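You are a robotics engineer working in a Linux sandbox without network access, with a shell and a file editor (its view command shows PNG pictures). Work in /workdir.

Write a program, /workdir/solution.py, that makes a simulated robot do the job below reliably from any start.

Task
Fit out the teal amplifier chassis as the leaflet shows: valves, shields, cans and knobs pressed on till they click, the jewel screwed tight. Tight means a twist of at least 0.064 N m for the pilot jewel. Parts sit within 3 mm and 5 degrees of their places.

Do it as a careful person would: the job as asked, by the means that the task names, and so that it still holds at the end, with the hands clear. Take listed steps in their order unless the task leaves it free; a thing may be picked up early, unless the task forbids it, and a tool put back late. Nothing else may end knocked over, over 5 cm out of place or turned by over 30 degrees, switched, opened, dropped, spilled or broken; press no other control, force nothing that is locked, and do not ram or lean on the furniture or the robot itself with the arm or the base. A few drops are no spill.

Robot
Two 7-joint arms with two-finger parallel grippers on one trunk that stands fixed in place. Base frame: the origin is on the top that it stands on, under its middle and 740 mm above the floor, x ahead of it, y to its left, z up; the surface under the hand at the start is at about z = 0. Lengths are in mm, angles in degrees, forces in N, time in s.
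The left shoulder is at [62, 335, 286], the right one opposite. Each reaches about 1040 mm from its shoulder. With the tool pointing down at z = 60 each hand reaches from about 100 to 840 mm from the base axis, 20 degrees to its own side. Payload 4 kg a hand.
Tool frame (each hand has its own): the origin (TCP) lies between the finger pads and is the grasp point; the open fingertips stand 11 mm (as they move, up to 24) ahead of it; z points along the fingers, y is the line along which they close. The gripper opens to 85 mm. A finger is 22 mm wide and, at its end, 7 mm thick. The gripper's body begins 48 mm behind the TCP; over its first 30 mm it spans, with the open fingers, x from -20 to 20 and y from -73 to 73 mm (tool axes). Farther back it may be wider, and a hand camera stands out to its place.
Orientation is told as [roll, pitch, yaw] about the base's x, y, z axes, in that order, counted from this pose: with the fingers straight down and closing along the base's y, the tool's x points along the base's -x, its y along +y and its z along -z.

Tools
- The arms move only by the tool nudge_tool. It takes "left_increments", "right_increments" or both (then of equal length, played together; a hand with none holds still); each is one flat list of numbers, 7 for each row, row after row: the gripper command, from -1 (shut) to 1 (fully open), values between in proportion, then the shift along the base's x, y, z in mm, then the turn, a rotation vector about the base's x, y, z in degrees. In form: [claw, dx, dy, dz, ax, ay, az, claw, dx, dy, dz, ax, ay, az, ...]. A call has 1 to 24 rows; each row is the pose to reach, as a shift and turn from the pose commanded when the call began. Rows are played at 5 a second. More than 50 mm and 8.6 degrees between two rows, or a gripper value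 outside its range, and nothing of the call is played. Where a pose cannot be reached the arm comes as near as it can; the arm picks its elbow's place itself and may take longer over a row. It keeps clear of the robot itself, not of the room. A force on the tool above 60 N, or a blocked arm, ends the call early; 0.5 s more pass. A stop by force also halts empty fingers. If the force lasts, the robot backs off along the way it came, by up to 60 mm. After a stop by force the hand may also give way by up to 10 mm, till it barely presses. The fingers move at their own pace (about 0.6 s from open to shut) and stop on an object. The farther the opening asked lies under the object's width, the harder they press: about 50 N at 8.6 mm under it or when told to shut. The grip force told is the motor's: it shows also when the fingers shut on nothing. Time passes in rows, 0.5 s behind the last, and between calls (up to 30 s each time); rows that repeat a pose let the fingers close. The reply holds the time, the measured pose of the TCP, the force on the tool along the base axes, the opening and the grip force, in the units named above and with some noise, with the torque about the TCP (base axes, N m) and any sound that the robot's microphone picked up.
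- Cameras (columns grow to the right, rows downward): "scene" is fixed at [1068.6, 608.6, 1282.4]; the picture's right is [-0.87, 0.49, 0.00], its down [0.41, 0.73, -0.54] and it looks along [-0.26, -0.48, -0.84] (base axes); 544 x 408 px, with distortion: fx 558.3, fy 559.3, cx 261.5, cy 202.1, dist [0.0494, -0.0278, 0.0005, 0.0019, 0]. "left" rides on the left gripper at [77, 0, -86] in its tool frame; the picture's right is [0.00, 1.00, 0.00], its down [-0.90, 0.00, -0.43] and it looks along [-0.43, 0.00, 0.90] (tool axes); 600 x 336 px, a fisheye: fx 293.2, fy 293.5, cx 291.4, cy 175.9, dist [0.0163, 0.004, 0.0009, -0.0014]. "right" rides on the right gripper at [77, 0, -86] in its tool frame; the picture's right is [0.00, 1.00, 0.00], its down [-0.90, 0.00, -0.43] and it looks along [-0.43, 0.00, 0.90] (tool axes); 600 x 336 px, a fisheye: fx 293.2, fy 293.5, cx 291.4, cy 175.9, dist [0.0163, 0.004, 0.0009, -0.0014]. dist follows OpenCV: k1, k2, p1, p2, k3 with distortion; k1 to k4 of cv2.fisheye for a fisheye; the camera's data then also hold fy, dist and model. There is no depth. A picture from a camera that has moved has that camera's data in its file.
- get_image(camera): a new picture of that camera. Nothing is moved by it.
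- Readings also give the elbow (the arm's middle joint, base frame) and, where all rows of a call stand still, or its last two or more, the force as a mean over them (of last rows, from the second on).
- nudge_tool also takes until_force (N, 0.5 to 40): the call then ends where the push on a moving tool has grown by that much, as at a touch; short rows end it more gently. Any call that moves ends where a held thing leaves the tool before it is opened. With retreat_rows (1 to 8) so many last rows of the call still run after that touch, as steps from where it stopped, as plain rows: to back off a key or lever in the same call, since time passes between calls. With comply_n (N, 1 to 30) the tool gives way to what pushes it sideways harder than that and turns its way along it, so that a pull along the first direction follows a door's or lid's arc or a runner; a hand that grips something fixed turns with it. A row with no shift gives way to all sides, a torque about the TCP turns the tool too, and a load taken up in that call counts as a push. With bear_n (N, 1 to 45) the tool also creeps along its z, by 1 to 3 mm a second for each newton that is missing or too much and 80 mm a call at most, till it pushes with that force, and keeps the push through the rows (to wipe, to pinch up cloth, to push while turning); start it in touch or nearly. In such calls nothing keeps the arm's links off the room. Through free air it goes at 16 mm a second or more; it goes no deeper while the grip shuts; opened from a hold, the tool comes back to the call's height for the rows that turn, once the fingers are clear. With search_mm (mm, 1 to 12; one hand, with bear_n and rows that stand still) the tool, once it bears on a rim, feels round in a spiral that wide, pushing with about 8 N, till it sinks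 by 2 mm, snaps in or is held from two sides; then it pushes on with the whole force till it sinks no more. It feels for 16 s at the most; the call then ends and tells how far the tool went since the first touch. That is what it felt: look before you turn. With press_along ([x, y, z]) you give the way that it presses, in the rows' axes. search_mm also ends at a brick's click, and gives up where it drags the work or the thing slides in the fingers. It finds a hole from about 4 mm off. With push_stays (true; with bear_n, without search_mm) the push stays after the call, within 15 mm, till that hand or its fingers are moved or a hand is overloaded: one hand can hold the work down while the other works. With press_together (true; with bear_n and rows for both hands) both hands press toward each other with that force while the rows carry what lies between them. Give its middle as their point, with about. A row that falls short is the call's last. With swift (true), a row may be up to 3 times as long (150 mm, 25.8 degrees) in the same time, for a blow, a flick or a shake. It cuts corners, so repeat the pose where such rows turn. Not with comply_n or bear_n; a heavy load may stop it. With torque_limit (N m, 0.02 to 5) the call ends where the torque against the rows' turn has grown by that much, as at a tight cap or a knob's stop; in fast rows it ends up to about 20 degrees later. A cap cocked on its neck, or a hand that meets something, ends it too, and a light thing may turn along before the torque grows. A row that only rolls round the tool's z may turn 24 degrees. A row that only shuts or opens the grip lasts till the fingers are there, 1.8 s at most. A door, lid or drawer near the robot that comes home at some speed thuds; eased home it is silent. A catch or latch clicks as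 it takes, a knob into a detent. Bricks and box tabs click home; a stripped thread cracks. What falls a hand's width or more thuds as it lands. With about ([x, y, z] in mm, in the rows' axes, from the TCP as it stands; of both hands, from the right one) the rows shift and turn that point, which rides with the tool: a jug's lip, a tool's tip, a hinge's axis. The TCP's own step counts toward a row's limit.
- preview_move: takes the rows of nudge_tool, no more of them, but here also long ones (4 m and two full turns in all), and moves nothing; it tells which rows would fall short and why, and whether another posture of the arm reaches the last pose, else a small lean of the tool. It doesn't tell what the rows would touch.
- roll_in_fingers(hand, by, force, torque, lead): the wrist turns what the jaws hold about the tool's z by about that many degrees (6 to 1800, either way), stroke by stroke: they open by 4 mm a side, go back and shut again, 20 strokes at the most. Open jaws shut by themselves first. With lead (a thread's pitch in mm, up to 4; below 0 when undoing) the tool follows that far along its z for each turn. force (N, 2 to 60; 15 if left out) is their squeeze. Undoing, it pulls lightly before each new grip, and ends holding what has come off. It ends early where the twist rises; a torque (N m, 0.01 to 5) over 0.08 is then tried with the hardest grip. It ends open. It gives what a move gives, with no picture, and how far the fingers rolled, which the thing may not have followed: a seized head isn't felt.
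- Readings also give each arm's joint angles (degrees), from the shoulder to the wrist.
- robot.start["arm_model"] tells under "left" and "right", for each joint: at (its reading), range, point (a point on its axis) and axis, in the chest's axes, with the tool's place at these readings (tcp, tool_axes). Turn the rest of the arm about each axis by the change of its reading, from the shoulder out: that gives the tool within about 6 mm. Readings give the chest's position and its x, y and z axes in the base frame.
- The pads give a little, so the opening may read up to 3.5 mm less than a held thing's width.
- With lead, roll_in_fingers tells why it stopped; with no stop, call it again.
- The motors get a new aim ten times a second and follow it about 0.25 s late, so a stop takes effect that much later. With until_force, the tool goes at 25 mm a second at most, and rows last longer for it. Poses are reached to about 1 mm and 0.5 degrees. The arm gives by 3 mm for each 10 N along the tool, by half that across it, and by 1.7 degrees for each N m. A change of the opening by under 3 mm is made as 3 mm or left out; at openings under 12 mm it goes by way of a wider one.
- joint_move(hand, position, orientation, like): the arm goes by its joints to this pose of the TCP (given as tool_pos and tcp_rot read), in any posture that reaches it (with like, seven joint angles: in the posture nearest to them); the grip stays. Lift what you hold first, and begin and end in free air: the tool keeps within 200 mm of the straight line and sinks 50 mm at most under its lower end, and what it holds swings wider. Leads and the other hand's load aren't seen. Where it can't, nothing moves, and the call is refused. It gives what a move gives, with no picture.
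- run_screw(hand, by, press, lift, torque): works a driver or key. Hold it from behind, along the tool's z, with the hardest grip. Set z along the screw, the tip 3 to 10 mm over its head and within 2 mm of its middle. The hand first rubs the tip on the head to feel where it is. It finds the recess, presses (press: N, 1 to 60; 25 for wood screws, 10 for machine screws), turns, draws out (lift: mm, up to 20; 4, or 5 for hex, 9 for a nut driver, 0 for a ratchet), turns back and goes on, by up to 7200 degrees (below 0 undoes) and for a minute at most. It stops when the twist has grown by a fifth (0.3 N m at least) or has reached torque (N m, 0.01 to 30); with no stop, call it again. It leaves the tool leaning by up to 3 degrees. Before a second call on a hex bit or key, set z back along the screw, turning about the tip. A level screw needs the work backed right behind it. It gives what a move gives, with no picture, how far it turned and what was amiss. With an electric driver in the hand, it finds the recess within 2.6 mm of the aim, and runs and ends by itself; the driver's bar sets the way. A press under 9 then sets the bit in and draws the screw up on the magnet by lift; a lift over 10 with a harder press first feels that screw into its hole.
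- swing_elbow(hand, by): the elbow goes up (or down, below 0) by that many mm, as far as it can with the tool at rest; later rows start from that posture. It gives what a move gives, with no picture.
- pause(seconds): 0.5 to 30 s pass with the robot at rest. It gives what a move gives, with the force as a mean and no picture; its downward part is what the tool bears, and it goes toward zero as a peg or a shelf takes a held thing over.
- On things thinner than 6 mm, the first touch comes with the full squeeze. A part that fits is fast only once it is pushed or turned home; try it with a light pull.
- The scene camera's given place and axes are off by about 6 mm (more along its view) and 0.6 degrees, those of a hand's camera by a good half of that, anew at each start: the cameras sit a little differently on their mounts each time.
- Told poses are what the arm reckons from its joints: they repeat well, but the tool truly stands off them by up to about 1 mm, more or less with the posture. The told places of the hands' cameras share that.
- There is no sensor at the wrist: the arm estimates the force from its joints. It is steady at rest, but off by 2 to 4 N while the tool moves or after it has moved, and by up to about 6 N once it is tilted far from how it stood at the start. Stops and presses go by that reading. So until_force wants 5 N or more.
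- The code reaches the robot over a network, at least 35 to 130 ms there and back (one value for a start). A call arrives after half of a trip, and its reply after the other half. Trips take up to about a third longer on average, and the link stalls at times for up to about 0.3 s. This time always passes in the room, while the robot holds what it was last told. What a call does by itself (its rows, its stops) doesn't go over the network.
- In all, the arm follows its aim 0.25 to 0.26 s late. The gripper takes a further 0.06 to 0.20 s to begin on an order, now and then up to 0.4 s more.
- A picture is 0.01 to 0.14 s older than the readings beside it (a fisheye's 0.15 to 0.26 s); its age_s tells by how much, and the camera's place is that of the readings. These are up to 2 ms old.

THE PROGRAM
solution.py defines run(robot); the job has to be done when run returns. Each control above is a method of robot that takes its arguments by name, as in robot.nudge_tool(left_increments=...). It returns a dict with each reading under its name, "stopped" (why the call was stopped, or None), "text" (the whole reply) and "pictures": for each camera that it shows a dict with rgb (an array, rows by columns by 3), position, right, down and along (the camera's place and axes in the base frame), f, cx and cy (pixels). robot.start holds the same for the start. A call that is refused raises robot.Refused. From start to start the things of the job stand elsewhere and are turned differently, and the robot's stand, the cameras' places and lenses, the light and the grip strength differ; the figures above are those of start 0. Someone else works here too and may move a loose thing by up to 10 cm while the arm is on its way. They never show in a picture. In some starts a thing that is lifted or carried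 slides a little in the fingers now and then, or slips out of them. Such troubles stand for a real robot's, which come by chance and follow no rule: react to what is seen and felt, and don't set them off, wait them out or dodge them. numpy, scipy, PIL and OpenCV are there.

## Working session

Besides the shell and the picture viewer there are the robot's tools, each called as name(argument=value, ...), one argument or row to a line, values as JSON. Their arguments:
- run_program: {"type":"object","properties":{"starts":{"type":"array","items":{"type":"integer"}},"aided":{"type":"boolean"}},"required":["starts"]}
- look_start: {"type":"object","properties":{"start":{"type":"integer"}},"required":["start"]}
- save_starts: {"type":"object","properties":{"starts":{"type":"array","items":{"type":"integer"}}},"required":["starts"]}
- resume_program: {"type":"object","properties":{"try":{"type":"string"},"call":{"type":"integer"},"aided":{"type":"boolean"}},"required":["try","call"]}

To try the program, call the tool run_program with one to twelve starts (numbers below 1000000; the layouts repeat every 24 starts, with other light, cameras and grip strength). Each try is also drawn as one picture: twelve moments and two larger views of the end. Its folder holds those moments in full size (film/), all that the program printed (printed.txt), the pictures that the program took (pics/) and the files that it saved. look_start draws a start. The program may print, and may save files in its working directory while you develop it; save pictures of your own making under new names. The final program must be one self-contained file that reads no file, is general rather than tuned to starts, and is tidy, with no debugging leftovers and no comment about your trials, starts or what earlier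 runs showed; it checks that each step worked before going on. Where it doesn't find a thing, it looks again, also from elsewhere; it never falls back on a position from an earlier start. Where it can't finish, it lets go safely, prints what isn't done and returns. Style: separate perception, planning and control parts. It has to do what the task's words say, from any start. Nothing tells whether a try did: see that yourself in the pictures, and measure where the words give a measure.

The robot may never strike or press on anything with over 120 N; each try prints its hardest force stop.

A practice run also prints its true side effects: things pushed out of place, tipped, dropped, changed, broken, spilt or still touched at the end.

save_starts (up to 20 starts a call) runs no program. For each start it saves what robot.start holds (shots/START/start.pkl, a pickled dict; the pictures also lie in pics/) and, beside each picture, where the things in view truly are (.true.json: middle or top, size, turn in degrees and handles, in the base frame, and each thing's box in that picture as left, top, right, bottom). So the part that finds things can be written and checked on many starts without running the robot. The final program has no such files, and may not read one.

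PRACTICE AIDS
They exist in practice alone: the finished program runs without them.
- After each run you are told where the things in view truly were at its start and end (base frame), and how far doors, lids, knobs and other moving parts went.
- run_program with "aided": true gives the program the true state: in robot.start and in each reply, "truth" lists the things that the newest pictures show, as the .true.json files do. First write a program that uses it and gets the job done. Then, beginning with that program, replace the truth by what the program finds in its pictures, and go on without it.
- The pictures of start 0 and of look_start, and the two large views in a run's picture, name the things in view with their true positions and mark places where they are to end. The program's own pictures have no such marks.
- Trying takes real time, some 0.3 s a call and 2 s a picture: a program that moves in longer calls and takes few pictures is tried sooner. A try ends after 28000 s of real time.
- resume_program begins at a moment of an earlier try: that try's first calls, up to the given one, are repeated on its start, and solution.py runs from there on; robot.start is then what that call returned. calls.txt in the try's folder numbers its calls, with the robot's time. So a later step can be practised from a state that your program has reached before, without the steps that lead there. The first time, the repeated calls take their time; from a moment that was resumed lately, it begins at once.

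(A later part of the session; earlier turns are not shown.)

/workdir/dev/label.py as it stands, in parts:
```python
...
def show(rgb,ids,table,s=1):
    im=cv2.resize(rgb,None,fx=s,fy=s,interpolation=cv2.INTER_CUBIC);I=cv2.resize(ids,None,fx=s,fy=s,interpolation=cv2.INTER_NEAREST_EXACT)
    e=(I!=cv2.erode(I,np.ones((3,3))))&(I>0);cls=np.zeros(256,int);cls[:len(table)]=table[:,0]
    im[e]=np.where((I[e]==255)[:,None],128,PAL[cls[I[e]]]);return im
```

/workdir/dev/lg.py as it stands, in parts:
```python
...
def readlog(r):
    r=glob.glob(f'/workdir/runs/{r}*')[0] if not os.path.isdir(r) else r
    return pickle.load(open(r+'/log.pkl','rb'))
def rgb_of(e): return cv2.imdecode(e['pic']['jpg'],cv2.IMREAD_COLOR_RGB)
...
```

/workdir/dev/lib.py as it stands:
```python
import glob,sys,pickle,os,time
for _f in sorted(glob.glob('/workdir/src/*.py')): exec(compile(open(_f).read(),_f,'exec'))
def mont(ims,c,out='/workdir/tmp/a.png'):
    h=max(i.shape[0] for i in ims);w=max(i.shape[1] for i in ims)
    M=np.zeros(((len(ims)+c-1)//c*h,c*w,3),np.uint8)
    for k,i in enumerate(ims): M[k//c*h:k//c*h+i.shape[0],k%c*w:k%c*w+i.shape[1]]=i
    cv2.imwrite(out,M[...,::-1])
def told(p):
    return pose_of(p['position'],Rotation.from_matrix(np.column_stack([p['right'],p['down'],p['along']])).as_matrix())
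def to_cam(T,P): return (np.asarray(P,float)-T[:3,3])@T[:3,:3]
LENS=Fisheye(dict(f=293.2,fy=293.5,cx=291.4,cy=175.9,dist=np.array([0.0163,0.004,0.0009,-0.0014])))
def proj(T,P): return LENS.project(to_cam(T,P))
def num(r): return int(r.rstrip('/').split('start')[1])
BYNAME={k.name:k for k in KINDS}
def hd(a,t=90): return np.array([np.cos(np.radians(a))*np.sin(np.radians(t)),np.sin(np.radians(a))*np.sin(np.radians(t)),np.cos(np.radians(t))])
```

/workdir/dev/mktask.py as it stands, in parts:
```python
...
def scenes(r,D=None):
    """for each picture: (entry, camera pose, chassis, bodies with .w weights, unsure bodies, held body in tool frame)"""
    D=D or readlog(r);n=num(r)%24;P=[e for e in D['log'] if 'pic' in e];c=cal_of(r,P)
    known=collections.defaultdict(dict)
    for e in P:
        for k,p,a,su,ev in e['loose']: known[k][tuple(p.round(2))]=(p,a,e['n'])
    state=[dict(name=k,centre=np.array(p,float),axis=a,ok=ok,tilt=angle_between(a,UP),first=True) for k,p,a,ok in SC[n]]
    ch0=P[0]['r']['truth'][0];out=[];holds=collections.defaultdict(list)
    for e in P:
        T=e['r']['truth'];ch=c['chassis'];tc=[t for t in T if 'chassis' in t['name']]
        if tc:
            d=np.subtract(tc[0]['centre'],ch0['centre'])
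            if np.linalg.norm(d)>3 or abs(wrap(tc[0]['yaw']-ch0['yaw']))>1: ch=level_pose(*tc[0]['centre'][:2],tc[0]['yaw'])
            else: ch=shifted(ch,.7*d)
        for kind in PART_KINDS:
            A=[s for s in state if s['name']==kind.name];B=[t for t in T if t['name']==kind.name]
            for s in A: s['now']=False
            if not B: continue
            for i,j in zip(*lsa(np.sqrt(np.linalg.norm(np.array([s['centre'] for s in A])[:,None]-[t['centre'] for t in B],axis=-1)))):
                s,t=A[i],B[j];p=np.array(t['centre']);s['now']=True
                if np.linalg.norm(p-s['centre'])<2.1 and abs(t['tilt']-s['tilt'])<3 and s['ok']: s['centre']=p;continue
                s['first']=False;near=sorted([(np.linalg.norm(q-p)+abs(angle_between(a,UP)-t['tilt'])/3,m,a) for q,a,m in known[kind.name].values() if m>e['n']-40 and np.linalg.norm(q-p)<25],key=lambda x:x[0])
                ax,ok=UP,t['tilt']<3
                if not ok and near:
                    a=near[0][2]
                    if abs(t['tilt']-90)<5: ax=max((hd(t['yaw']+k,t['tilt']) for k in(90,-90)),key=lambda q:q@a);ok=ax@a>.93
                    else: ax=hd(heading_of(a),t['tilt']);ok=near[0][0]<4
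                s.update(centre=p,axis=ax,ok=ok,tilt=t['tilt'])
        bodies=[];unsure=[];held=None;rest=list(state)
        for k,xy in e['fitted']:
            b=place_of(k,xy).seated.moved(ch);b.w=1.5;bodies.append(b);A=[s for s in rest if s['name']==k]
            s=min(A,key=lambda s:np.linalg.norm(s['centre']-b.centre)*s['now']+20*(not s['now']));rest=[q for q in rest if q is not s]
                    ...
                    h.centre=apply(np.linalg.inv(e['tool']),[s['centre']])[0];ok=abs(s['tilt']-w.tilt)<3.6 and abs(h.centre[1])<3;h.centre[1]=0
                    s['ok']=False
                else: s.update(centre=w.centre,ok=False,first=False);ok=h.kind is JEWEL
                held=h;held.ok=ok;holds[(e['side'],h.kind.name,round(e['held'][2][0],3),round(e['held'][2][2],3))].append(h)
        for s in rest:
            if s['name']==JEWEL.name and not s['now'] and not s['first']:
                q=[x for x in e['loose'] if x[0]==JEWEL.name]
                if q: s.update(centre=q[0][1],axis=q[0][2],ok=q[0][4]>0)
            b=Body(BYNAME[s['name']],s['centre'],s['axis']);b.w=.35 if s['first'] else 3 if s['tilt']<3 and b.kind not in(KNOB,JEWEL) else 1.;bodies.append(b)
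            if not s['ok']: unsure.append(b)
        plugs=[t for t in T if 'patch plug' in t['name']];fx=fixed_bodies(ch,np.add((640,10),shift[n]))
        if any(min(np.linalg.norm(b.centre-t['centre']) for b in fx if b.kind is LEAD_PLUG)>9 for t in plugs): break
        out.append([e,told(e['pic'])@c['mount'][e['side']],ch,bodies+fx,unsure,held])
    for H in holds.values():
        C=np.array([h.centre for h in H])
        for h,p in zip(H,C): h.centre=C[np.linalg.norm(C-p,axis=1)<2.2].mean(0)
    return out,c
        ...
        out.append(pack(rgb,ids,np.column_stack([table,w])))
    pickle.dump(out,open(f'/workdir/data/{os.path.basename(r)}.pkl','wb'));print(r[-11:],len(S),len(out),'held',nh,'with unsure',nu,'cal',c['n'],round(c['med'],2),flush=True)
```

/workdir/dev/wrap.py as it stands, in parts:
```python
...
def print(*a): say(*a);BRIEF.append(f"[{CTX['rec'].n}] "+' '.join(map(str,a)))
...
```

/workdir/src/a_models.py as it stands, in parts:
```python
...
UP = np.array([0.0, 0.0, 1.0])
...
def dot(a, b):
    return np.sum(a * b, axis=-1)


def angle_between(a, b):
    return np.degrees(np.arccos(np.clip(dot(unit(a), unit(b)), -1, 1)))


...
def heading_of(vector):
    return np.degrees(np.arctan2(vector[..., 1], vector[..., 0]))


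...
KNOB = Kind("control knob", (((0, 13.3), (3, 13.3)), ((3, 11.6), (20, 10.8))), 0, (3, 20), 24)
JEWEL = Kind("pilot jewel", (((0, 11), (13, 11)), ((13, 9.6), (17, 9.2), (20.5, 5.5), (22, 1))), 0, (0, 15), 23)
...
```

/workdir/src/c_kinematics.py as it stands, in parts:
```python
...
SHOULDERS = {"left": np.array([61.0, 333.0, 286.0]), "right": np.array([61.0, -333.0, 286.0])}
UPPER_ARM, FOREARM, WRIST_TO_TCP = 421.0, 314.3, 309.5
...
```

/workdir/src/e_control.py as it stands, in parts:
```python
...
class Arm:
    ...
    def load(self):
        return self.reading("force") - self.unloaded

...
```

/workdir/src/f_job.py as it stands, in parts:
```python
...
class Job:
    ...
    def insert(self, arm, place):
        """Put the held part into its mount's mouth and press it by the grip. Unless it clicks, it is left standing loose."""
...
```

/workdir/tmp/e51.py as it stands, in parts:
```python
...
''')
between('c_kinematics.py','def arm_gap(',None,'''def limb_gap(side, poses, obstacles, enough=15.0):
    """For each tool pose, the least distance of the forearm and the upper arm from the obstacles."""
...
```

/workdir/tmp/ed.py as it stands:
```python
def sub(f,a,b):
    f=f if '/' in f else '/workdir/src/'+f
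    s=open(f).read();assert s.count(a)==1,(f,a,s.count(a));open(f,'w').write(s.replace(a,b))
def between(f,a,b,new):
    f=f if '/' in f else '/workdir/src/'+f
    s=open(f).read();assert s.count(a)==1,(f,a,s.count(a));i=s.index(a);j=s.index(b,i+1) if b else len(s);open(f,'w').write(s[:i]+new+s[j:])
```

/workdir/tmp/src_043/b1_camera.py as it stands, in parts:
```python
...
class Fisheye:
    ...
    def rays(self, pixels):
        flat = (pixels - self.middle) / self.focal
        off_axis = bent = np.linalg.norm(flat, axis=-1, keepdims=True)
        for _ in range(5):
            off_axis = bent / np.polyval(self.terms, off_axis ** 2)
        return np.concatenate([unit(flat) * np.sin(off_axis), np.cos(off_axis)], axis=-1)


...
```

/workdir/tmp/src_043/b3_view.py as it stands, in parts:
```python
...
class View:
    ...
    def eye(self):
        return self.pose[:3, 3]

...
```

run_program(
  starts=[196,201,204,205,206,207,209,210,193,197],
  aided=true,
)

```text
start 196: the program ran to its end; ended at 1026 s after 474 calls; force stops 0; side effects: none; picture: runs/045_start196/film.png
truly, at the start (base frame, mm): valve amplifier chassis middle [596.0, 1.0, 62.0], turned -65.0 degrees; small valve middle [719.0, 359.0, 22.0], turned 56.0 degrees; small valve middle [734.0, 257.0, 22.0], turned 180.0 degrees; small valve middle [489.0, 413.0, 14.0], turned 102.0 degrees; valve shield middle [537.0, 321.0, 25.0], turned 115.0 degrees; valve shield middle [641.0, 292.0, 25.0], turned 177.0 degrees; valve shield middle [672.0, -400.0, 13.0], turned 51.0 degrees; power valve middle [462.0, -393.0, 18.0], turned 1.0 degrees; power valve middle [525.0, 270.0, 60.0], turned -90.0 degrees; rectifier valve middle [684.0, -305.0, 28.0], turned -140.0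 degrees; capacitor can middle [560.0, -281.0, 28.0], turned -57.0 degrees; capacitor can middle [737.0, -403.0, 16.0], turned 127.0 degrees; control knob middle [814.0, -309.0, 15.0], turned 85.0 degrees; control knob middle [766.0, -256.0, 22.0], turned -47.0 degrees; control knob middle [651.0, 405.0, 10.0], turned -167.0 degrees; control knob middle [581.0, 440.0, 12.0], turned 175.0 degrees
truly, at the end (base frame, mm): valve amplifier chassis middle [596.0, 1.0, 62.0], turned -65.0 degrees; small valve middle [719.0, 359.0, 22.0], turned 56.0 degrees; small valve middle [734.0, 257.0, 22.0], turned 180.0 degrees; small valve middle [489.0, 413.0, 14.0], turned 103.0 degrees; valve shield middle [537.0, 321.0, 25.0], turned 115.0 degrees; valve shield middle [432.0, 316.0, 31.0], turned 57.0 degrees; valve shield middle [774.0, -161.0, 43.0], turned 132.0 degrees; power valve middle [462.0, -393.0, 18.0], turned 1.0 degrees; power valve middle [525.0, 270.0, 60.0], turned -90.0 degrees; rectifier valve middle [684.0, -305.0, 28.0], turned -140.0 degrees; capacitor can middle [560.0, -281.0, 28.0], turned -57.0 degrees; capacitor can middle [733.0, -220.0, 42.0], turned -127.0 degrees; control knob middle [761.0, 93.0, 22.0], turned 22.0 degrees; control knob middle [764.0, -309.0, 22.0], turned -41.0 degrees; control knob middle [651.0, 405.0, 10.0], turned -167.0 degrees; control knob middle [580.0, 463.0, 12.0], turned -88.0 degrees
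[102] no move control knob
[111] no move pilot jewel
[366] no move control knob
[374] no move pilot jewel
[474] cpu 72 calls 474 pics 155 MB 295

start 201: the program ran to its end; ended at 1203 s after 571 calls; force stops 0; side effects: none; picture: runs/045_start201/film.png
truly, at the start (base frame, mm): valve amplifier chassis middle [696.0, 21.0, 62.0], turned 1.0 degrees; small valve middle [656.0, 284.0, 22.0], turned 42.0 degrees; small valve middle [623.0, 461.0, 10.0], turned 69.0 degrees; small valve middle [760.0, 355.0, 22.0], turned 99.0 degrees; valve shield middle [674.0, 335.0, 25.0], turned -131.0 degrees; valve shield middle [677.0, 467.0, 18.0], turned 155.0 degrees; valve shield middle [658.0, -242.0, 25.0], turned -95.0 degrees; power valve middle [682.0, -145.0, 30.0], turned -172.0 degrees; power valve middle [547.0, 455.0, 26.0], turned 43.0 degrees; rectifier valve middle [649.0, -348.0, 21.0], turned -31.0 degrees; capacitor can middle [749.0, -358.0, 16.0], turned -72.0 degrees; capacitor can middle [624.0, -176.0, 28.0], turned -41.0 degrees; control knob middle [504.0, -206.0, 12.0], turned -94.0 degrees; control knob middle [843.0, -155.0, 22.0], turned 134.0 degrees; control knob middle [758.0, 413.0, 22.0], turned -148.0 degrees; control knob middle [612.0, 305.0, 22.0], turned 170.0 degrees
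truly, at the end (base frame, mm): 
[407] no move control knob
[571] cpu 76 calls 571 pics 183 MB 285

start 204: the program ran to its end; ended at 1091 s after 533 calls; force stops 0; side effects: none; picture: runs/045_start204/film.png
truly, at the start (base frame, mm): valve amplifier chassis middle [565.0, -40.0, 62.0], turned 90.0 degrees; small valve middle [438.0, 306.0, 22.0], turned 119.0 degrees; small valve middle [703.0, 160.0, 22.0], turned 12.0 degrees; small valve middle [528.0, 368.0, 10.0], turned 127.0 degrees; valve shield middle [637.0, 369.0, 13.0], turned 158.0 degrees; valve shield middle [600.0, 285.0, 25.0], turned 146.0 degrees; valve shield middle [760.0, -444.0, 13.0], turned -152.0 degrees; power valve middle [632.0, -337.0, 30.0], turned 54.0 degrees; power valve middle [475.0, 220.0, 60.0], turned -90.0 degrees; rectifier valve middle [402.0, -292.0, 16.0], turned 31.0 degrees; capacitor can middle [491.0, -434.0, 23.0], turned -56.0 degrees; capacitor can middle [555.0, -415.0, 28.0], turned 78.0 degrees; control knob middle [720.0, -257.0, 22.0], turned -173.0 degrees; control knob middle [609.0, -465.0, 12.0], turned 178.0 degrees; control knob middle [523.0, 301.0, 22.0], turned -174.0 degrees; control knob middle [630.0, 224.0, 22.0], turned -87.0 degrees
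truly, at the end (base frame, mm): valve amplifier chassis middle [565.0, -40.0, 62.0], turned 90.0 degrees; small valve middle [438.0, 306.0, 22.0], turned 119.0 degrees; small valve middle [703.0, 160.0, 22.0], turned 12.0 degrees; small valve middle [528.0, 368.0, 10.0], turned 127.0 degrees; valve shield middle [649.0, 207.0, 43.0], turned 57.0 degrees; valve shield middle [600.0, 285.0, 25.0], turned 146.0 degrees; valve shield middle [720.0, -361.0, 43.0], turned -105.0 degrees; power valve middle [632.0, -337.0, 30.0], turned 54.0 degrees; power valve middle [475.0, 220.0, 60.0], turned -90.0 degrees; rectifier valve middle [402.0, -292.0, 16.0], turned 31.0 degrees; capacitor can middle [489.0, -435.0, 23.0], turned -81.0 degrees; capacitor can middle [388.0, -199.0, 30.0], turned 84.0 degrees; control knob middle [710.0, -205.0, 22.0], turned -177.0 degrees; control knob middle [492.0, -256.0, 22.0], turned -22.0 degrees; control knob middle [723.0, 298.0, 22.0], turned 171.0 degrees; control knob middle [682.0, 244.0, 22.0], turned -128.0 degrees
[167] no move pilot jewel
[319] control knob the part is not where it was
[414] no move pilot jewel
[531] cpu 75 calls 531 pics 167 MB 286

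start 205: the program ran to its end; ended at 893 s after 421 calls; force stops 0; side effects: none; picture: runs/045_start205/film.png
truly, at the start (base frame, mm): valve amplifier chassis middle [533.0, -16.0, 62.0], turned -99.0 degrees; small valve middle [594.0, 280.0, 22.0], turned -95.0 degrees; small valve middle [523.0, 392.0, 10.0], turned -102.0 degrees; small valve middle [594.0, 336.0, 22.0], turned 35.0 degrees; valve shield middle [625.0, 220.0, 43.0], turned -90.0 degrees; valve shield middle [630.0, 370.0, 13.0], turned -48.0 degrees; valve shield middle [528.0, -452.0, 13.0], turned 135.0 degrees; power valve middle [737.0, -317.0, 30.0], turned -109.0 degrees; power valve middle [408.0, 311.0, 24.0], turned 146.0 degrees; rectifier valve middle [727.0, -239.0, 28.0], turned 97.0 degrees; capacitor can middle [341.0, -292.0, 16.0], turned 13.0 degrees; capacitor can middle [364.0, -193.0, 16.0], turned -62.0 degrees; control knob middle [666.0, -419.0, 22.0], turned 115.0 degrees; control knob middle [646.0, -327.0, 22.0], turned -4.0 degrees; control knob middle [674.0, 249.0, 22.0], turned -87.0 degrees; control knob middle [700.0, 152.0, 22.0], turned 24.0 degrees
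truly, at the end (base frame, mm): valve amplifier chassis middle [533.0, -16.0, 62.0], turned -99.0 degrees; small valve middle [594.0, 280.0, 22.0], turned -95.0 degrees; small valve middle [523.0, 392.0, 10.0], turned -102.0 degrees; small valve middle [594.0, 336.0, 22.0], turned 35.0 degrees; valve shield middle [693.0, -57.0, 43.0], turned -14.0 degrees; valve shield middle [630.0, 370.0, 13.0], turned -48.0 degrees; valve shield middle [691.0, -439.0, 20.0], turned 8.0 degrees; power valve middle [737.0, -317.0, 30.0], turned -109.0 degrees; power valve middle [408.0, 311.0, 24.0], turned 145.0 degrees; rectifier valve middle [727.0, -239.0, 28.0], turned 97.0 degrees; capacitor can middle [341.0, -292.0, 16.0], turned 13.0 degrees; capacitor can middle [364.0, -193.0, 16.0], turned -62.0 degrees; control knob middle [721.0, -383.0, 22.0], turned 126.0 degrees; control knob middle [711.0, -99.0, 22.0], turned 158.0 degrees; control knob middle [674.0, 249.0, 22.0], turned -87.0 degrees; control knob middle [398.0, 234.0, 12.0], turned 0.0 degrees
[111] control knob the part is not where it was
[123] no move pilot jewel
[132] no move control knob
[155] valve shield the part has slid in the fingers
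[188] capacitor can the arm fell short
[315] no move pilot jewel
[417] cpu 62 calls 417 pics 126 MB 293

start 206: the program ran to its end; ended at 1168 s after 551 calls; force stops 0; side effects: none; picture: runs/045_start206/film.png
truly, at the start (base frame, mm): valve amplifier chassis middle [595.0, -16.0, 62.0], turned 79.0 degrees; small valve middle [512.0, 308.0, 22.0], turned -22.0 degrees; small valve middle [674.0, 255.0, 22.0], turned -93.0 degrees; small valve middle [585.0, 297.0, 22.0], turned -141.0 degrees; valve shield middle [446.0, 364.0, 18.0], turned 133.0 degrees; valve shield middle [647.0, 324.0, 25.0], turned -164.0 degrees; valve shield middle [577.0, -282.0, 25.0], turned -156.0 degrees; power valve middle [383.0, -305.0, 18.0], turned 114.0 degrees; power valve middle [475.0, 220.0, 60.0], turned -90.0 degrees; rectifier valve middle [722.0, -326.0, 28.0], turned -42.0 degrees; capacitor can middle [436.0, -489.0, 16.0], turned 44.0 degrees; capacitor can middle [657.0, -379.0, 28.0], turned 13.0 degrees; control knob middle [566.0, -456.0, 12.0], turned -56.0 degrees; control knob middle [762.0, -425.0, 15.0], turned 47.0 degrees; control knob middle [700.0, 220.0, 22.0], turned -90.0 degrees; control knob middle [575.0, 360.0, 10.0], turned 147.0 degrees
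truly, at the end (base frame, mm): valve amplifier chassis middle [595.0, -16.0, 62.0], turned 79.0 degrees; small valve middle [512.0, 308.0, 22.0], turned -22.0 degrees; small valve middle [674.0, 255.0, 22.0], turned -93.0 degrees; small valve middle [585.0, 297.0, 22.0], turned -141.0 degrees; valve shield middle [446.0, 364.0, 18.0], turned 133.0 degrees; valve shield middle [702.0, 211.0, 43.0], turned 87.0 degrees; valve shield middle [653.0, -374.0, 43.0], turned -170.0 degrees; power valve middle [383.0, -305.0, 18.0], turned 114.0 degrees; power valve middle [475.0, 220.0, 60.0], turned -90.0 degrees; rectifier valve middle [722.0, -326.0, 28.0], turned -42.0 degrees; capacitor can middle [436.0, -489.0, 16.0], turned 44.0 degrees; capacitor can middle [610.0, -488.0, 32.0], turned -40.0 degrees; control knob middle [712.0, -113.0, 22.0], turned 38.0 degrees; control knob middle [675.0, -248.0, 22.0], turned -7.0 degrees; control knob middle [630.0, 191.0, 22.0], turned -97.0 degrees; control knob middle [640.0, 297.0, 24.0], turned 17.0 degrees
[168] no move pilot jewel
[453] no move pilot jewel
[551] cpu 75 calls 551 pics 173 MB 291

start 207: the program ran to its end; ended at 918 s after 446 calls; force stops 0; side effects: none; picture: runs/045_start207/film.png
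truly, at the start (base frame, mm): valve amplifier chassis middle [666.0, 1.0, 62.0], turned -91.0 degrees; small valve middle [496.0, 423.0, 10.0], turned 50.0 degrees; small valve middle [612.0, 226.0, 22.0], turned 107.0 degrees; small valve middle [532.0, 381.0, 22.0], turned 124.0 degrees; valve shield middle [697.0, 280.0, 25.0], turned -56.0 degrees; valve shield middle [651.0, 369.0, 25.0], turned -73.0 degrees; valve shield middle [569.0, -358.0, 25.0], turned 3.0 degrees; power valve middle [438.0, -180.0, 18.0], turned 177.0 degrees; power valve middle [525.0, 270.0, 60.0], turned -90.0 degrees; rectifier valve middle [424.0, -274.0, 16.0], turned -138.0 degrees; capacitor can middle [768.0, -297.0, 28.0], turned -7.0 degrees; capacitor can middle [493.0, -338.0, 28.0], turned 14.0 degrees; control knob middle [546.0, -409.0, 10.0], turned 43.0 degrees; control knob middle [792.0, -396.0, 10.0], turned 21.0 degrees; control knob middle [700.0, 232.0, 22.0], turned -66.0 degrees; control knob middle [727.0, 425.0, 12.0], turned 180.0 degrees
truly, at the end (base frame, mm): valve amplifier chassis middle [666.0, 1.0, 62.0], turned -91.0 degrees; small valve middle [496.0, 423.0, 10.0], turned 50.0 degrees; small valve middle [612.0, 226.0, 22.0], turned 107.0 degrees; small valve middle [532.0, 381.0, 22.0], turned 124.0 degrees; valve shield middle [697.0, 280.0, 25.0], turned -56.0 degrees; valve shield middle [650.0, 375.0, 25.0], turned -73.0 degrees; valve shield middle [746.0, -223.0, 43.0], turned -130.0 degrees; power valve middle [438.0, -180.0, 18.0], turned 177.0 degrees; power valve middle [525.0, 270.0, 60.0], turned -90.0 degrees; rectifier valve middle [424.0, -274.0, 16.0], turned -138.0 degrees; capacitor can middle [524.0, -397.0, 30.0],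 turned -78.0 degrees; capacitor can middle [493.0, -338.0, 28.0], turned 14.0 degrees; control knob middle [511.0, -102.0, 24.0], turned 9.0 degrees; control knob middle [792.0, -396.0, 10.0], turned 21.0 degrees; control knob middle [528.0, -7.0, 24.0], turned 155.0 degrees; control knob middle [526.0, 191.0, 22.0], turned 38.0 degrees
[122] control knob something is in the fingers' way
[131] no move pilot jewel
[141] control knob something is in the fingers' way
[158] valve shield the part slipped out
[348] no move pilot jewel
[446] cpu 68 calls 446 pics 144 MB 287

start 209: the program ran to its end; ended at 1028 s after 493 calls; force stops 0; side effects: none; picture: runs/045_start209/film.png
truly, at the start (base frame, mm): valve amplifier chassis middle [567.0, 51.0, 62.0], turned -4.0 degrees; small valve middle [443.0, 328.0, 22.0], turned 71.0 degrees; small valve middle [594.0, 357.0, 10.0], turned -113.0 degrees; small valve middle [608.0, 194.0, 22.0], turned 84.0 degrees; valve shield middle [585.0, 250.0, 25.0], turned 134.0 degrees; valve shield middle [665.0, 261.0, 25.0], turned 88.0 degrees; valve shield middle [544.0, -257.0, 25.0], turned -119.0 degrees; power valve middle [625.0, -465.0, 20.0], turned 179.0 degrees; power valve middle [475.0, 220.0, 60.0], turned -90.0 degrees; rectifier valve middle [332.0, -257.0, 16.0], turned -8.0 degrees; capacitor can middle [739.0, -449.0, 16.0], turned -147.0 degrees; capacitor can middle [442.0, -347.0, 27.0], turned -94.0 degrees; control knob middle [503.0, -330.0, 22.0], turned 5.0 degrees; control knob middle [490.0, -442.0, 12.0], turned 178.0 degrees; control knob middle [520.0, 360.0, 10.0], turned -159.0 degrees; control knob middle [703.0, 360.0, 10.0], turned 139.0 degrees
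truly, at the end (base frame, mm): valve amplifier chassis middle [567.0, 51.0, 62.0], turned -4.0 degrees; small valve middle [443.0, 328.0, 22.0], turned 71.0 degrees; small valve middle [594.0, 357.0, 10.0], turned -113.0 degrees; small valve middle [608.0, 194.0, 22.0], turned 84.0 degrees; valve shield middle [585.0, 250.0, 25.0], turned 134.0 degrees; valve shield middle [618.0, 308.0, 43.0], turned 88.0 degrees; valve shield middle [466.0, -228.0, 43.0], turned 56.0 degrees; power valve middle [625.0, -465.0, 20.0], turned 179.0 degrees; power valve middle [475.0, 220.0, 60.0], turned -90.0 degrees; rectifier valve middle [332.0, -257.0, 16.0], turned -8.0 degrees; capacitor can middle [739.0, -449.0, 16.0], turned -147.0 degrees; capacitor can middle [651.0, -328.0, 42.0], turned -90.0 degrees; control knob middle [494.0, -141.0, 24.0], turned 168.0 degrees; control knob middle [689.0, -259.0, 22.0], turned 113.0 degrees; control knob middle [520.0, 360.0, 10.0], turned -159.0 degrees; control knob middle [703.0, 360.0, 10.0], turned 139.0 degrees
[193] no move control knob
[349] no move control knob
[493] cpu 68 calls 493 pics 164 MB 353

start 210: the program ran to its end; ended at 1202 s after 583 calls; force stops 0; side effects: none; picture: runs/045_start210/film.png
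truly, at the start (base frame, mm): valve amplifier chassis middle [615.0, 10.0, 62.0], turned 90.0 degrees; small valve middle [574.0, 418.0, 10.0], turned 61.0 degrees; small valve middle [647.0, 234.0, 22.0], turned 56.0 degrees; small valve middle [497.0, 424.0, 10.0], turned 151.0 degrees; valve shield middle [607.0, 219.0, 25.0], turned -113.0 degrees; valve shield middle [645.0, 369.0, 25.0], turned -140.0 degrees; valve shield middle [585.0, -293.0, 25.0], turned -92.0 degrees; power valve middle [519.0, -440.0, 18.0], turned -82.0 degrees; power valve middle [525.0, 270.0, 60.0], turned -90.0 degrees; rectifier valve middle [736.0, -388.0, 16.0], turned 88.0 degrees; capacitor can middle [356.0, -221.0, 16.0], turned 153.0 degrees; capacitor can middle [465.0, -209.0, 23.0], turned 147.0 degrees; control knob middle [552.0, -219.0, 22.0], turned -137.0 degrees; control knob middle [814.0, -196.0, 15.0], turned -23.0 degrees; control knob middle [751.0, 253.0, 22.0], turned 55.0 degrees; control knob middle [720.0, 339.0, 22.0], turned -5.0 degrees
truly, at the end (base frame, mm): 
[418] no move control knob
[583] cpu 73 calls 583 pics 183 MB 288

start 193: the program ran to its end; ended at 981 s after 479 calls; force stops 0; side effects: none; picture: runs/045_start193/film.png
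truly, at the start (base frame, mm): valve amplifier chassis middle [565.0, -102.0, 62.0], turned 180.0 degrees; small valve middle [643.0, 370.0, 10.0], turned 91.0 degrees; small valve middle [439.0, 296.0, 22.0], turned -41.0 degrees; small valve middle [537.0, 167.0, 22.0], turned -59.0 degrees; valve shield middle [505.0, 382.0, 13.0], turned -142.0 degrees; valve shield middle [515.0, 214.0, 25.0], turned 169.0 degrees; valve shield middle [393.0, -273.0, 13.0], turned -155.0 degrees; power valve middle [391.0, -352.0, 18.0], turned 163.0 degrees; power valve middle [686.0, 152.0, 30.0], turned -37.0 degrees; rectifier valve middle [700.0, -343.0, 28.0], turned 157.0 degrees; capacitor can middle [761.0, -279.0, 24.0], turned -29.0 degrees; capacitor can middle [411.0, -436.0, 19.0], turned -77.0 degrees; control knob middle [492.0, -238.0, 22.0], turned 156.0 degrees; control knob middle [611.0, -341.0, 22.0], turned 109.0 degrees; control knob middle [491.0, 170.0, 22.0], turned 178.0 degrees; control knob middle [544.0, 362.0, 10.0], turned 80.0 degrees
truly, at the end (base frame, mm): valve amplifier chassis middle [565.0, -102.0, 62.0], turned 180.0 degrees; small valve middle [643.0, 370.0, 10.0], turned 91.0 degrees; small valve middle [439.0, 296.0, 22.0], turned -41.0 degrees; small valve middle [537.0, 167.0, 22.0], turned -59.0 degrees; valve shield middle [505.0, 382.0, 13.0], turned -142.0 degrees; valve shield middle [572.0, 253.0, 43.0], turned 56.0 degrees; valve shield middle [504.0, -469.0, 33.0], turned 101.0 degrees; power valve middle [391.0, -352.0, 18.0], turned 163.0 degrees; power valve middle [686.0, 152.0, 30.0], turned -37.0 degrees; rectifier valve middle [700.0, -343.0, 28.0], turned 157.0 degrees; capacitor can middle [761.0, -279.0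, 24.0], turned -29.0 degrees; capacitor can middle [619.0, -326.0, 42.0], turned -106.0 degrees; control knob middle [492.0, -238.0, 22.0], turned 156.0 degrees; control knob middle [585.0, -240.0, 22.0], turned 53.0 degrees; control knob middle [661.0, 269.0, 24.0], turned 24.0 degrees; control knob middle [544.0, 362.0, 10.0], turned 80.0 degrees
[96] no move control knob
[105] no move pilot jewel
[147] control knob the part has slid in the fingers
[381] no move pilot jewel
[479] cpu 71 calls 479 pics 153 MB 290

start 197: the program ran to its end; ended at 943 s after 444 calls; force stops 0; side effects: none; picture: runs/045_start197/film.png
truly, at the start (base frame, mm): valve amplifier chassis middle [602.0, -9.0, 62.0], turned -88.0 degrees; small valve middle [713.0, 413.0, 10.0], turned -98.0 degrees; small valve middle [642.0, 407.0, 10.0], turned 101.0 degrees; small valve middle [519.0, 380.0, 22.0], turned -120.0 degrees; valve shield middle [526.0, 218.0, 25.0], turned -111.0 degrees; valve shield middle [721.0, 252.0, 25.0], turned -116.0 degrees; valve shield middle [446.0, -377.0, 13.0], turned 72.0 degrees; power valve middle [367.0, -232.0, 18.0], turned 145.0 degrees; power valve middle [525.0, 270.0, 60.0], turned -90.0 degrees; rectifier valve middle [540.0, -390.0, 23.0], turned -120.0 degrees; capacitor can middle [568.0, -309.0, 28.0], turned 135.0 degrees; capacitor can middle [736.0, -304.0, 28.0], turned 141.0 degrees; control knob middle [715.0, -398.0, 10.0], turned 6.0 degrees; control knob middle [819.0, -335.0, 10.0], turned 174.0 degrees; control knob middle [565.0, 339.0, 22.0], turned -43.0 degrees; control knob middle [749.0, 319.0, 22.0], turned -126.0 degrees
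truly, at the end (base frame, mm): valve amplifier chassis middle [602.0, -9.0, 62.0], turned -88.0 degrees; small valve middle [713.0, 413.0, 10.0], turned -98.0 degrees; small valve middle [642.0, 407.0, 10.0], turned 101.0 degrees; small valve middle [519.0, 380.0, 22.0], turned -120.0 degrees; valve shield middle [526.0, 218.0, 25.0], turned -111.0 degrees; valve shield middle [434.0, 256.0, 31.0], turned 57.0 degrees; valve shield middle [454.0, -390.0, 31.0], turned 42.0 degrees; power valve middle [367.0, -232.0, 18.0], turned 145.0 degrees; power valve middle [525.0, 270.0, 60.0], turned -90.0 degrees; rectifier valve middle [540.0, -390.0, 23.0], turned -120.0 degrees; capacitor can middle [568.0, -309.0, 28.0], turned 136.0 degrees; capacitor can middle [497.0, -429.0, 30.0], turned -62.0 degrees; control knob middle [649.0, -333.0, 24.0], turned 11.0 degrees; control knob middle [819.0, -335.0, 10.0], turned 174.0 degrees; control knob middle [545.0, 430.0, 10.0], turned -101.0 degrees; control knob middle [749.0, 319.0, 22.0], turned -126.0 degrees
solution.py:868: RuntimeWarning: invalid value encountered in arcsin
  self.stoop = np.degrees(np.arcsin(dot(self.elbow - SHOULDERS[side], np.cross(level, UP)) / UPPER_ARM))
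[177] no move pilot jewel
[189] no move control knob
[336] no move control knob
[342] no move pilot jewel
[444] cpu 67 calls 444 pics 145 MB 289
```

```bash
cd /workdir/dev && python3 - <<'E'
from lg import *
SC=pickle.load(open('/workdir/tmp/scenes.pkl','rb'));print([s for s in SC[4] if 'knob' in s[0]])
D=readlog('043_start100');A=[];B=[]
for n,o in {756:(-5,-7),782:(-3,12),785:(14,10),787:(0,18),298:(-16,9),302:(-22,-5),409:(-6,13),507:(11,16),509:(6,21)}.items():
    e=D['log'][n-1];t=[t for t in e['r']['truth'] if t['name']=='control knob' and t['tilt']>160][0];T=told(e['pic'])@e['mount'];c=np.array(t['centre'],float);d=np.linalg.norm(T[:3,3]-c)
    r=T[:3,:3]@LENS.rays(proj(T,c)+np.array(o)/(d/293*3));M=np.eye(3)-np.outer(r,r);A.append(M);B.append(M@T[:3,3])
p=np.linalg.lstsq(np.vstack(A),np.concatenate(B),rcond=None)[0];print(t,p-c)
for r in sorted(glob.glob('/workdir/runs/045*')):
    D=readlog(r);S=set()
    for e in D['log']:
        if 'pic' in e and 'orbit' in e['stack']:
            S|={(t['name'][-6:],t['tilt']) for t in e['r']['truth'] if t['tilt']>150 or 'jewel' in t['name'] and t['tilt']>20}
    print(r[-3:],sorted(S))
E
```

```text
[('control knob', array([ 814., -309.,   15.]), array([0.54389263, 0.0285042 , 0.83867057]), True), ('control knob', array([ 766., -256.,   22.]), array([0., 0., 1.]), True), ('control knob', array([651., 405.,  10.]), array([0., 0., 1.]), True), ('control knob', array([581., 440.,  12.]), array([ 1.16836813e-17,  1.90808995e-01, -9.81627183e-01]), True)]
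{'name': 'control knob', 'centre': [581.0, 440.0, 12.0], 'size': [27.0, 27.0, 20.0], 'yaw': 175.0, 'tilt': 169, 'foot_top_z': [0.0, 25.0]} [-1.34547993 -1.31780406  9.99283356]
193 [('l knob', 180), ('or can', 180), ('shield', 170)]
196 [('l knob', 169), ('l knob', 180), ('or can', 180), ('shield', 180)]
197 [('l knob', 180), ('or can', 180), ('shield', 180)]
201 []
204 [('l knob', 180), ('or can', 180), ('shield', 180)]
205 [('l knob', 180)]
206 [('l knob', 180), ('or can', 168), ('shield', 180)]
207 [('l knob', 180), ('or can', 180)]
209 [('l knob', 180), ('or can', 180), ('shield', 180)]
210 [('l knob', 180), ('or can', 180), ('shield', 180)]
```

```bash
cd /workdir/dev && cut -c1-170 ../runs/045_start201/trace.txt | grep -v held | head -30; python3 - <<'E'
import sys;sys.path.insert(0,'../tmp')
from ed import *
f='/workdir/dev/mktask.py'
sub(f,"ax,ok=UP,t['tilt']<3\n","ax,ok=UP*(1 if t['tilt']<90 else -1),t['tilt']<3 or t['tilt']>177\n")
sub(f,"b.w=.35 if s['first'] else 3 if s['tilt']<3 and b.kind not in(KNOB,JEWEL) else 1.;","b.w=5 if s['tilt']>150 and b.kind is KNOB else 3 if s['tilt']>150 or s['tilt']>20 and b.kind in(KNOB,JEWEL) and not s['first'] else .35 if s['first'] and not(s['tilt']>20 and b.kind in(KNOB,JEWEL)) else 3 if s['tilt']<3 and b.kind not in(KNOB,JEWEL) else 1.;")
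sub('c_kinematics.py',"self.stoop = np.degrees(np.arcsin(dot(self.elbow - SHOULDERS[side], np.cross(level, UP)) / UPPER_ARM))","self.stoop = 90 - angle_between(self.elbow - SHOULDERS[side], np.cross(level, UP))")
E
ls ../data | tr '\n' ' '; du -sh ../data; cat tr.sh; free -m
```

```text
[56 t115]   survey 17 0
[87 t191] chassis [696.2, 20.5] 1.6 51 18
[98 t229] PICK right control knob [507.0, -207.0, 12.0] err [3.0, -1.2, -0.0] tilt 90/93 sure 1.8 lean 15 grip 105 merit 6.6 -> ('LIE', [770.0, -168.0, 24.0])
[121 t276] PICK right control knob [772.0, -168.0, 24.0] err [0.6, -0.1, -0.0] tilt 90/93 sure 1.6 lean 30 grip 120 merit 7.0 -> ('LIE', [684.0, -390.0, 10.0])
[164 t366] PICK right pilot jewel [816.0, -306.0, 23.0]  sure 3.5 lean 60 grip 60 merit 6.8 -> ('LIE', [761.0, -286.0, 24.0])
[216 t471] PICK left control knob [758.0, 412.0, 22.0]  sure 3.5 lean 60 grip 60 merit 5.0 -> ('LIE', [490.0, 241.0, 12.0])
[242 t522] PICK left control knob [494.0, 238.0, 12.0]  sure 0.6 lean 30 grip 120 merit 4.7 -> ('LIE', [592.0, 255.0, 22.0])
[284 t608] PICK left valve shield [674.0, 334.0, 25.0]  sure 2.4 lean 33 grip 120 merit 6.2 -> ('LIE', [644.0, 184.0, 43.0])
[325 t689] PICK left capacitor can [627.0, -176.0, 28.0]  sure 3.4 lean 45 grip 135 merit 2.7 -> ('LIE', [787.0, -197.0, 42.0])
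[361 t760] PICK left control knob [612.0, 304.0, 22.0]  sure 3.3 lean 30 grip 30 merit 7.0 -> ('LIE', [736.0, 189.0, 24.0])
[407 t852] no move control knob
[415 t868] PICK right pilot jewel [761.0, -287.0, 23.0]  sure 2.7 lean 15 grip 75 merit 12.6 -> ('LIE', [611.0, -150.0, 24.0])
[458 t947] PICK left valve shield [677.0, 466.0, 18.0]  sure 2.9 lean 11 grip 90 merit 8.7 -> ('LIE', [681.0, 506.0, 14.0])
[479 t1001] PICK left valve shield [672.0, 501.0, 16.0]  sure 1.6 lean 53 grip 45 merit 9.4 -> ('UP', [494.0, 380.0, 31.0])
[569 t1191]   survey 18 0
[571 t1203] cpu 76 calls 571 pics 183 MB 285
010_start0.pkl 010_start1.pkl 011_start10.pkl 011_start11.pkl 011_start12.pkl 011_start2.pkl 011_start3.pkl 011_start4.pkl 011_start5.pkl 011_start6.pkl 011_start7.pkl 011_start8.pkl 011_start9.pkl 012_start13.pkl 012_start14.pkl 012_start15.pkl 012_start16.pkl 012_start17.pkl 012_start18.pkl 012_start19.pkl 012_start20.pkl 012_start21.pkl 012_start22.pkl 012_start23.pkl 025_start25.pkl 025_start26.pkl 026_start26.pkl 026_start29.pkl 027_start48.pkl 027_start49.pkl 027_start50.pkl 027_start51.pkl 027_start52.pkl 027_start53.pkl 027_start54.pkl 027_start55.pkl 027_start56.pkl 027_start57.pkl 027_start58.pkl 027_start60.pkl 032_start59.pkl 032_start61.pkl 032_start62.pkl 032_start63.pkl 032_start64.pkl 032_start65.pkl 032_start66.pkl 032_start67.pkl 032_start68.pkl 032_start69.pkl 032_start70.pkl 032_start71.pkl 033_start72.pkl 033_start73.pkl 033_start74.pkl 033_start75.pkl 033_start76.pkl 033_start77.pkl 033_start78.pkl 033_start79.pkl 033_start80.pkl 033_start81.pkl 033_start82.pkl 033_start83.pkl 871M	../data
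#!/bin/bash
export MALLOC_MMAP_THRESHOLD_=1000000000 MALLOC_TRIM_THRESHOLD_=1000000000 MALLOC_ARENA_MAX=1
cd /workdir; exec nice -n 10 python3 dev/train.py "$@" > "${1%.pkl}.log" 2>&1
               total        used        free      shared  buff/cache   available
Mem:            3984         386        3060          13         806        3598
Swap:              0           0           0
```

```bash
cd /workdir/dev && python3 - <<'E'
from lg import *
for r in ('045_start201','045_start210'):
    D=readlog(r);L=[(e['n'],len(e['r'].get('truth',[]))) for e in D['log']];k=[n for n,c in L if c][-1];print(r,k,D['log'][k]['stack'],D['log'][k]['r']['text'][-200:], [c for n,c in L[k-5:k+5]])
    print([(t['name'],t['centre'],t['tilt']) for t in D['log'][k-1]['r']['truth'] if 'knob' in t['name'] or 'jewel' in t['name']])
E
```

```text
045_start201 136 set_down>let_go ]
right_elbow: [395.0, -564.0, 388.0]
right joints allow a turn about the tool's z of: [310.0, -90.0]
chest position: [0.2, -0.1, 285.8]
chest axes: [[1.0, 0.0, 0.0], [0.0, 1.0, 0.0], [0.0, 0.0, 1.0]] [16, 16, 16, 16, 16, 0, 0, 0, 0, 0]
[('control knob', [683.0, -391.0, 11.0], 177), ('control knob', [843.0, -155.0, 22.0], 0), ('control knob', [758.0, 413.0, 22.0], 0), ('control knob', [612.0, 305.0, 22.0], 0)]
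045_start210 487 set_down 0.0], [0.0, 1.0, 0.0], [0.0, 0.0, 1.0]]
stopped in row 9 (left hand): the force on the tool changed by as much as was asked; the commanded pose now lies on the row's line, as far along as the tool got [16, 16, 16, 16, 16, 0, 0, 0, 0, 0]
[('control knob', [646.0, -441.0, 10.0], 180), ('control knob', [814.0, -196.0, 15.0], 33), ('control knob', [583.0, 464.0, 10.0], 180), ('control knob', [733.0, 300.0, 24.0], 93)]
```

```bash
cd /workdir/dev && python3 - <<'E'
import sys;sys.path.insert(0,'../tmp')
from ed import *
sub('/workdir/dev/mktask.py',"        T=e['r']['truth'];ch=c['chassis'];","        T=e['r']['truth'];ch=c['chassis']\n        if not T: break\n        ")
E
(python3 mktask.py ../runs/045_start{193,196,197,201,204} ../runs/042_start8{4,5,6} ../runs/043_start{90,91,92,93,94,95} > ../tmp/mk1.txt 2>&1 &) ; timeout 570 python3 mktask.py ../runs/045_start{205,206,207,209,210} ../runs/042_start8{7,8,9} ../runs/043_start{96,97,98,99,100,101} > ../tmp/mk2.txt 2>&1; cat ../tmp/mk1.txt ../tmp/mk2.txt
```

```text
45_start193 153 127 held 8 with unsure 65 cal [29, 27] 0.5
45_start196 155 118 held 6 with unsure 3 cal [26, 25] 0.34
45_start197 145 119 held 6 with unsure 1 cal [24, 22] 0.35
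45_start201 46 42 held 0 with unsure 2 cal [23, 27] 0.29
45_start204 167 140 held 6 with unsure 5 cal [23, 26] 0.31
042_start84 232 224 held 52 with unsure 21 cal [22, 24] 0.25
042_start85 196 194 held 52 with unsure 13 cal [22, 22] 0.27
042_start86 189 179 held 39 with unsure 4 cal [16, 23] 0.33
043_start90 174 167 held 38 with unsure 2 cal [21, 19] 0.37
043_start91 231 206 held 51 with unsure 23 cal [31, 27] 0.35
043_start92 160 149 held 35 with unsure 83 cal [25, 25] 0.44
043_start93 264 245 held 37 with unsure 14 cal [20, 20] 0.26
043_start94 174 165 held 37 with unsure 4 cal [18, 24] 0.43
043_start95 214 201 held 40 with unsure 1 cal [19, 28] 0.31
45_start205 126 94 held 5 with unsure 8 cal [22, 23] 0.32
45_start206 173 139 held 7 with unsure 4 cal [22, 24] 0.37
45_start207 144 112 held 6 with unsure 1 cal [27, 23] 0.25
45_start209 164 130 held 7 with unsure 7 cal [25, 24] 0.38
45_start210 147 139 held 8 with unsure 8 cal [21, 20] 0.48
042_start87 277 264 held 55 with unsure 14 cal [28, 23] 0.53
042_start88 165 157 held 37 with unsure 2 cal [31, 23] 0.38
042_start89 175 169 held 39 with unsure 4 cal [23, 20] 0.24
043_start96 220 205 held 39 with unsure 2 cal [25, 26] 0.24
043_start97 163 161 held 36 with unsure 1 cal [29, 26] 0.42
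043_start98 417 251 held 41 with unsure 93 cal [35, 21] 0.3
043_start99 159 154 held 36 with unsure 1 cal [26, 20] 0.21
43_start100 467 307 held 34 with unsure 6 cal [27, 23] 0.29
43_start101 230 210 held 42 with unsure 9 cal [24, 18] 0.21
```

```bash
cd /workdir/dev && rm ../data/043_start98.pkl ../data/043_start92.pkl && cat > ../tmp/lab.py <<'E'
import sys;sys.path.insert(0,'/workdir/dev')
from label import *
rng=np.random.default_rng(1);C=[]
for f in sorted(glob.glob('/workdir/data/045*')+['/workdir/data/043_start100.pkl']):
    for s in pickle.load(open(f,'rb')):
        t=s[2]
        for j in range(3,len(t)):
            if t[j,8]>=3 and t[j,0] in(4,5,6,7) and t[j,6]<300 and 40<t[j,1]<560 and 40<t[j,2]<296 and t[j,7]>200: C.append((s,j))
print(len(C),collections.Counter((int(s[2][j,0]),float(s[2][j,8])) for s,j in C));ims=[]
for k in rng.permutation(len(C))[:40]:
    s,j=C[k];t=s[2];im=show(cv2.imdecode(s[0],cv2.IMREAD_COLOR_RGB),cv2.imdecode(s[1],0),t,2);z=t[j,6]/293*(2.6 if t[j,0]>5 else 1.5)/2;c=t[j,1:3]*2+.5
    im=cv2.warpAffine(im,np.array([[z,0,75-z*c[0]],[0,z,75-z*c[1]]]),(150,150));cv2.arrowedLine(im,(75,75),tuple((75+35*t[j,3:5]).astype(int).tolist()),(0,255,0) if t[j,5]<0 else (255,0,0),1);ims.append(im)
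mont(ims,8)
E
python3 ../tmp/lab.py
```

```text
773 Counter({(6, 5.0): 244, (6, 3.0): 212, (4, 3.0): 133, (5, 3.0): 106, (6, 6.0): 29, (4, 6.0): 28, (5, 6.0): 15, (7, 6.0): 6})
```

View /workdir/tmp/a.png

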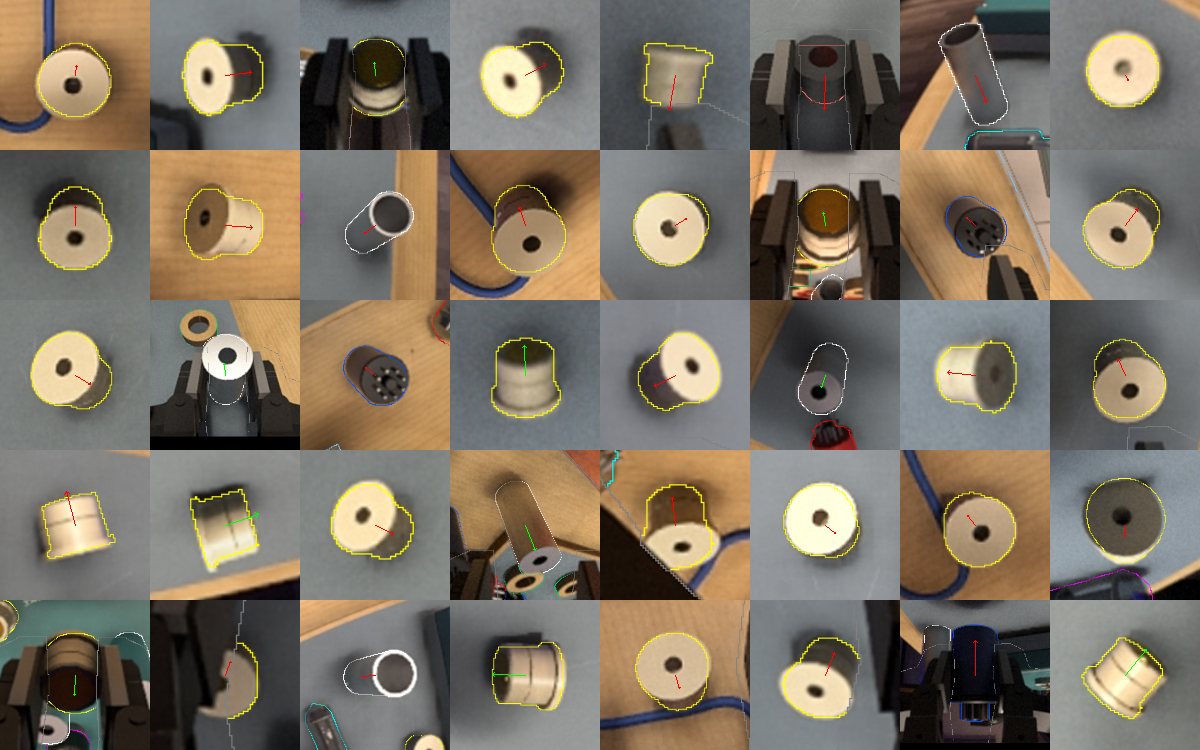

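```bash
cd /workdir/dev && cat > ../tmp/lab2.py <<'E'
from mktask import *
ims=[]
for r in sorted(glob.glob('/workdir/runs/045*')+glob.glob('/workdir/runs/04[23]*')+glob.glob('/workdir/runs/03[23]*')):
    if not os.path.exists(f'/workdir/data/{os.path.basename(r)}.pkl'): continue
    S,c=scenes(r);best={}
    for e,T,ch,B,un,held in S:
        for b in B:
            if b.kind is BYNAME[sys.argv[1]] and 60<b.tilt<120 and not any(b is u for u in un) and b.w>=3:
                d=np.linalg.norm(T[:3,3]-b.centre);p=proj(T,b.centre);key=(*np.round(b.centre[:2]/6),round(heading_of(b.axis)/15))
                sc=d+3*angle_between(T[:3,3]-b.centre,UP)
                if 40<p[0]<560 and 30<p[1]<190 and d<330 and sc<best.get(key,(1e9,))[0]: best[key]=(sc,e,T,b,d,p)
    for sc,e,T,b,d,p in best.values():
        z=d/293*2.4;im=cv2.warpAffine(rgb_of(e),np.array([[z,0,50-z*p[0]],[0,z,50-z*p[1]]]),(100,100),flags=cv2.INTER_CUBIC);q=(proj(T,b.centre+b.axis*17)-p)*z+50
        cv2.arrowedLine(im,(50,50),tuple(q.astype(int).tolist()),(255,0,0),1);cv2.putText(im,f"{num(r)}@{e['n']}",(1,9),0,.35,(0,255,255),1);ims.append(im)
print(len(ims));mont(ims[:120],12)
E
cp ../tmp/lab2.py _l.py; timeout 500 python3 _l.py "control knob"; rm _l.py
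```

```text
34
```

View /workdir/tmp/a.png

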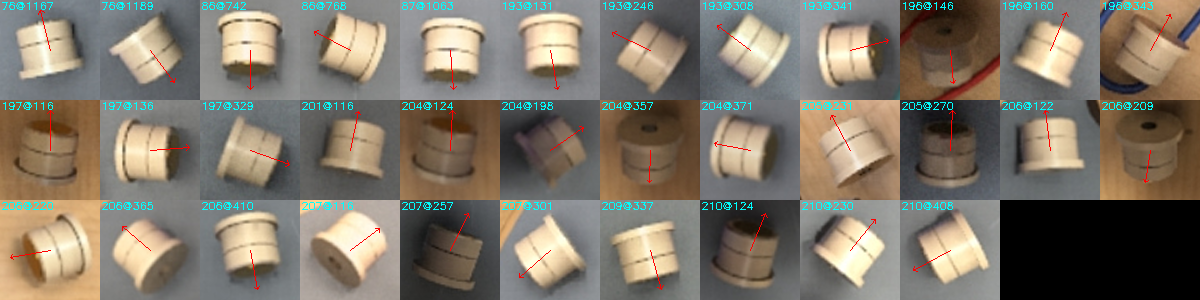

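```bash
cd /workdir/dev && python3 - <<'E'
import sys;sys.path.insert(0,'../tmp')
from ed import *
sub('/workdir/dev/mktask.py',"            if not s['ok']: unsure.append(b)","            if not s['ok'] or num(r)==204 and b.kind is KNOB and 60<b.tilt<120 and not s['first']: unsure.append(b)")
E
python3 mktask.py ../runs/045_start204; tail -3 ../nets/n7.log; head -3 ../nets/n7.log; grep -rh "tr.sh" /tmp/bash_jobs.*/*/cmd 2>/dev/null | tail -3; cd ..; (SKIP="045_start209.pkl 045_start196.pkl 043_start96.pkl" setsid dev/tr.sh nets/n8.pkl 16000 nets/n7.pkl 0.007 2 0.25 >/dev/null 2>&1 &); sleep 100; cat nets/n8.log; free -m
```

```text
45_start204 167 140 held 6 with unsure 21 cal [23, 26] 0.31
23500 7586 ce 0.5213 off 5.86 axis 0.277
23750 7680 ce 0.5230 off 5.75 axis 0.273
24000 7774 ce 0.5217 off 5.69 axis 0.271
8905 110251
20 6 ce 0.5747 off 6.48 axis 0.279
250 84 ce 0.6821 off 7.24 axis 0.341
               total        used        free      shared  buff/cache   available
Mem:            3984         400        2916          13         938        3584
Swap:              0           0           0
cat: nets/n8.log: No such file or directory
```

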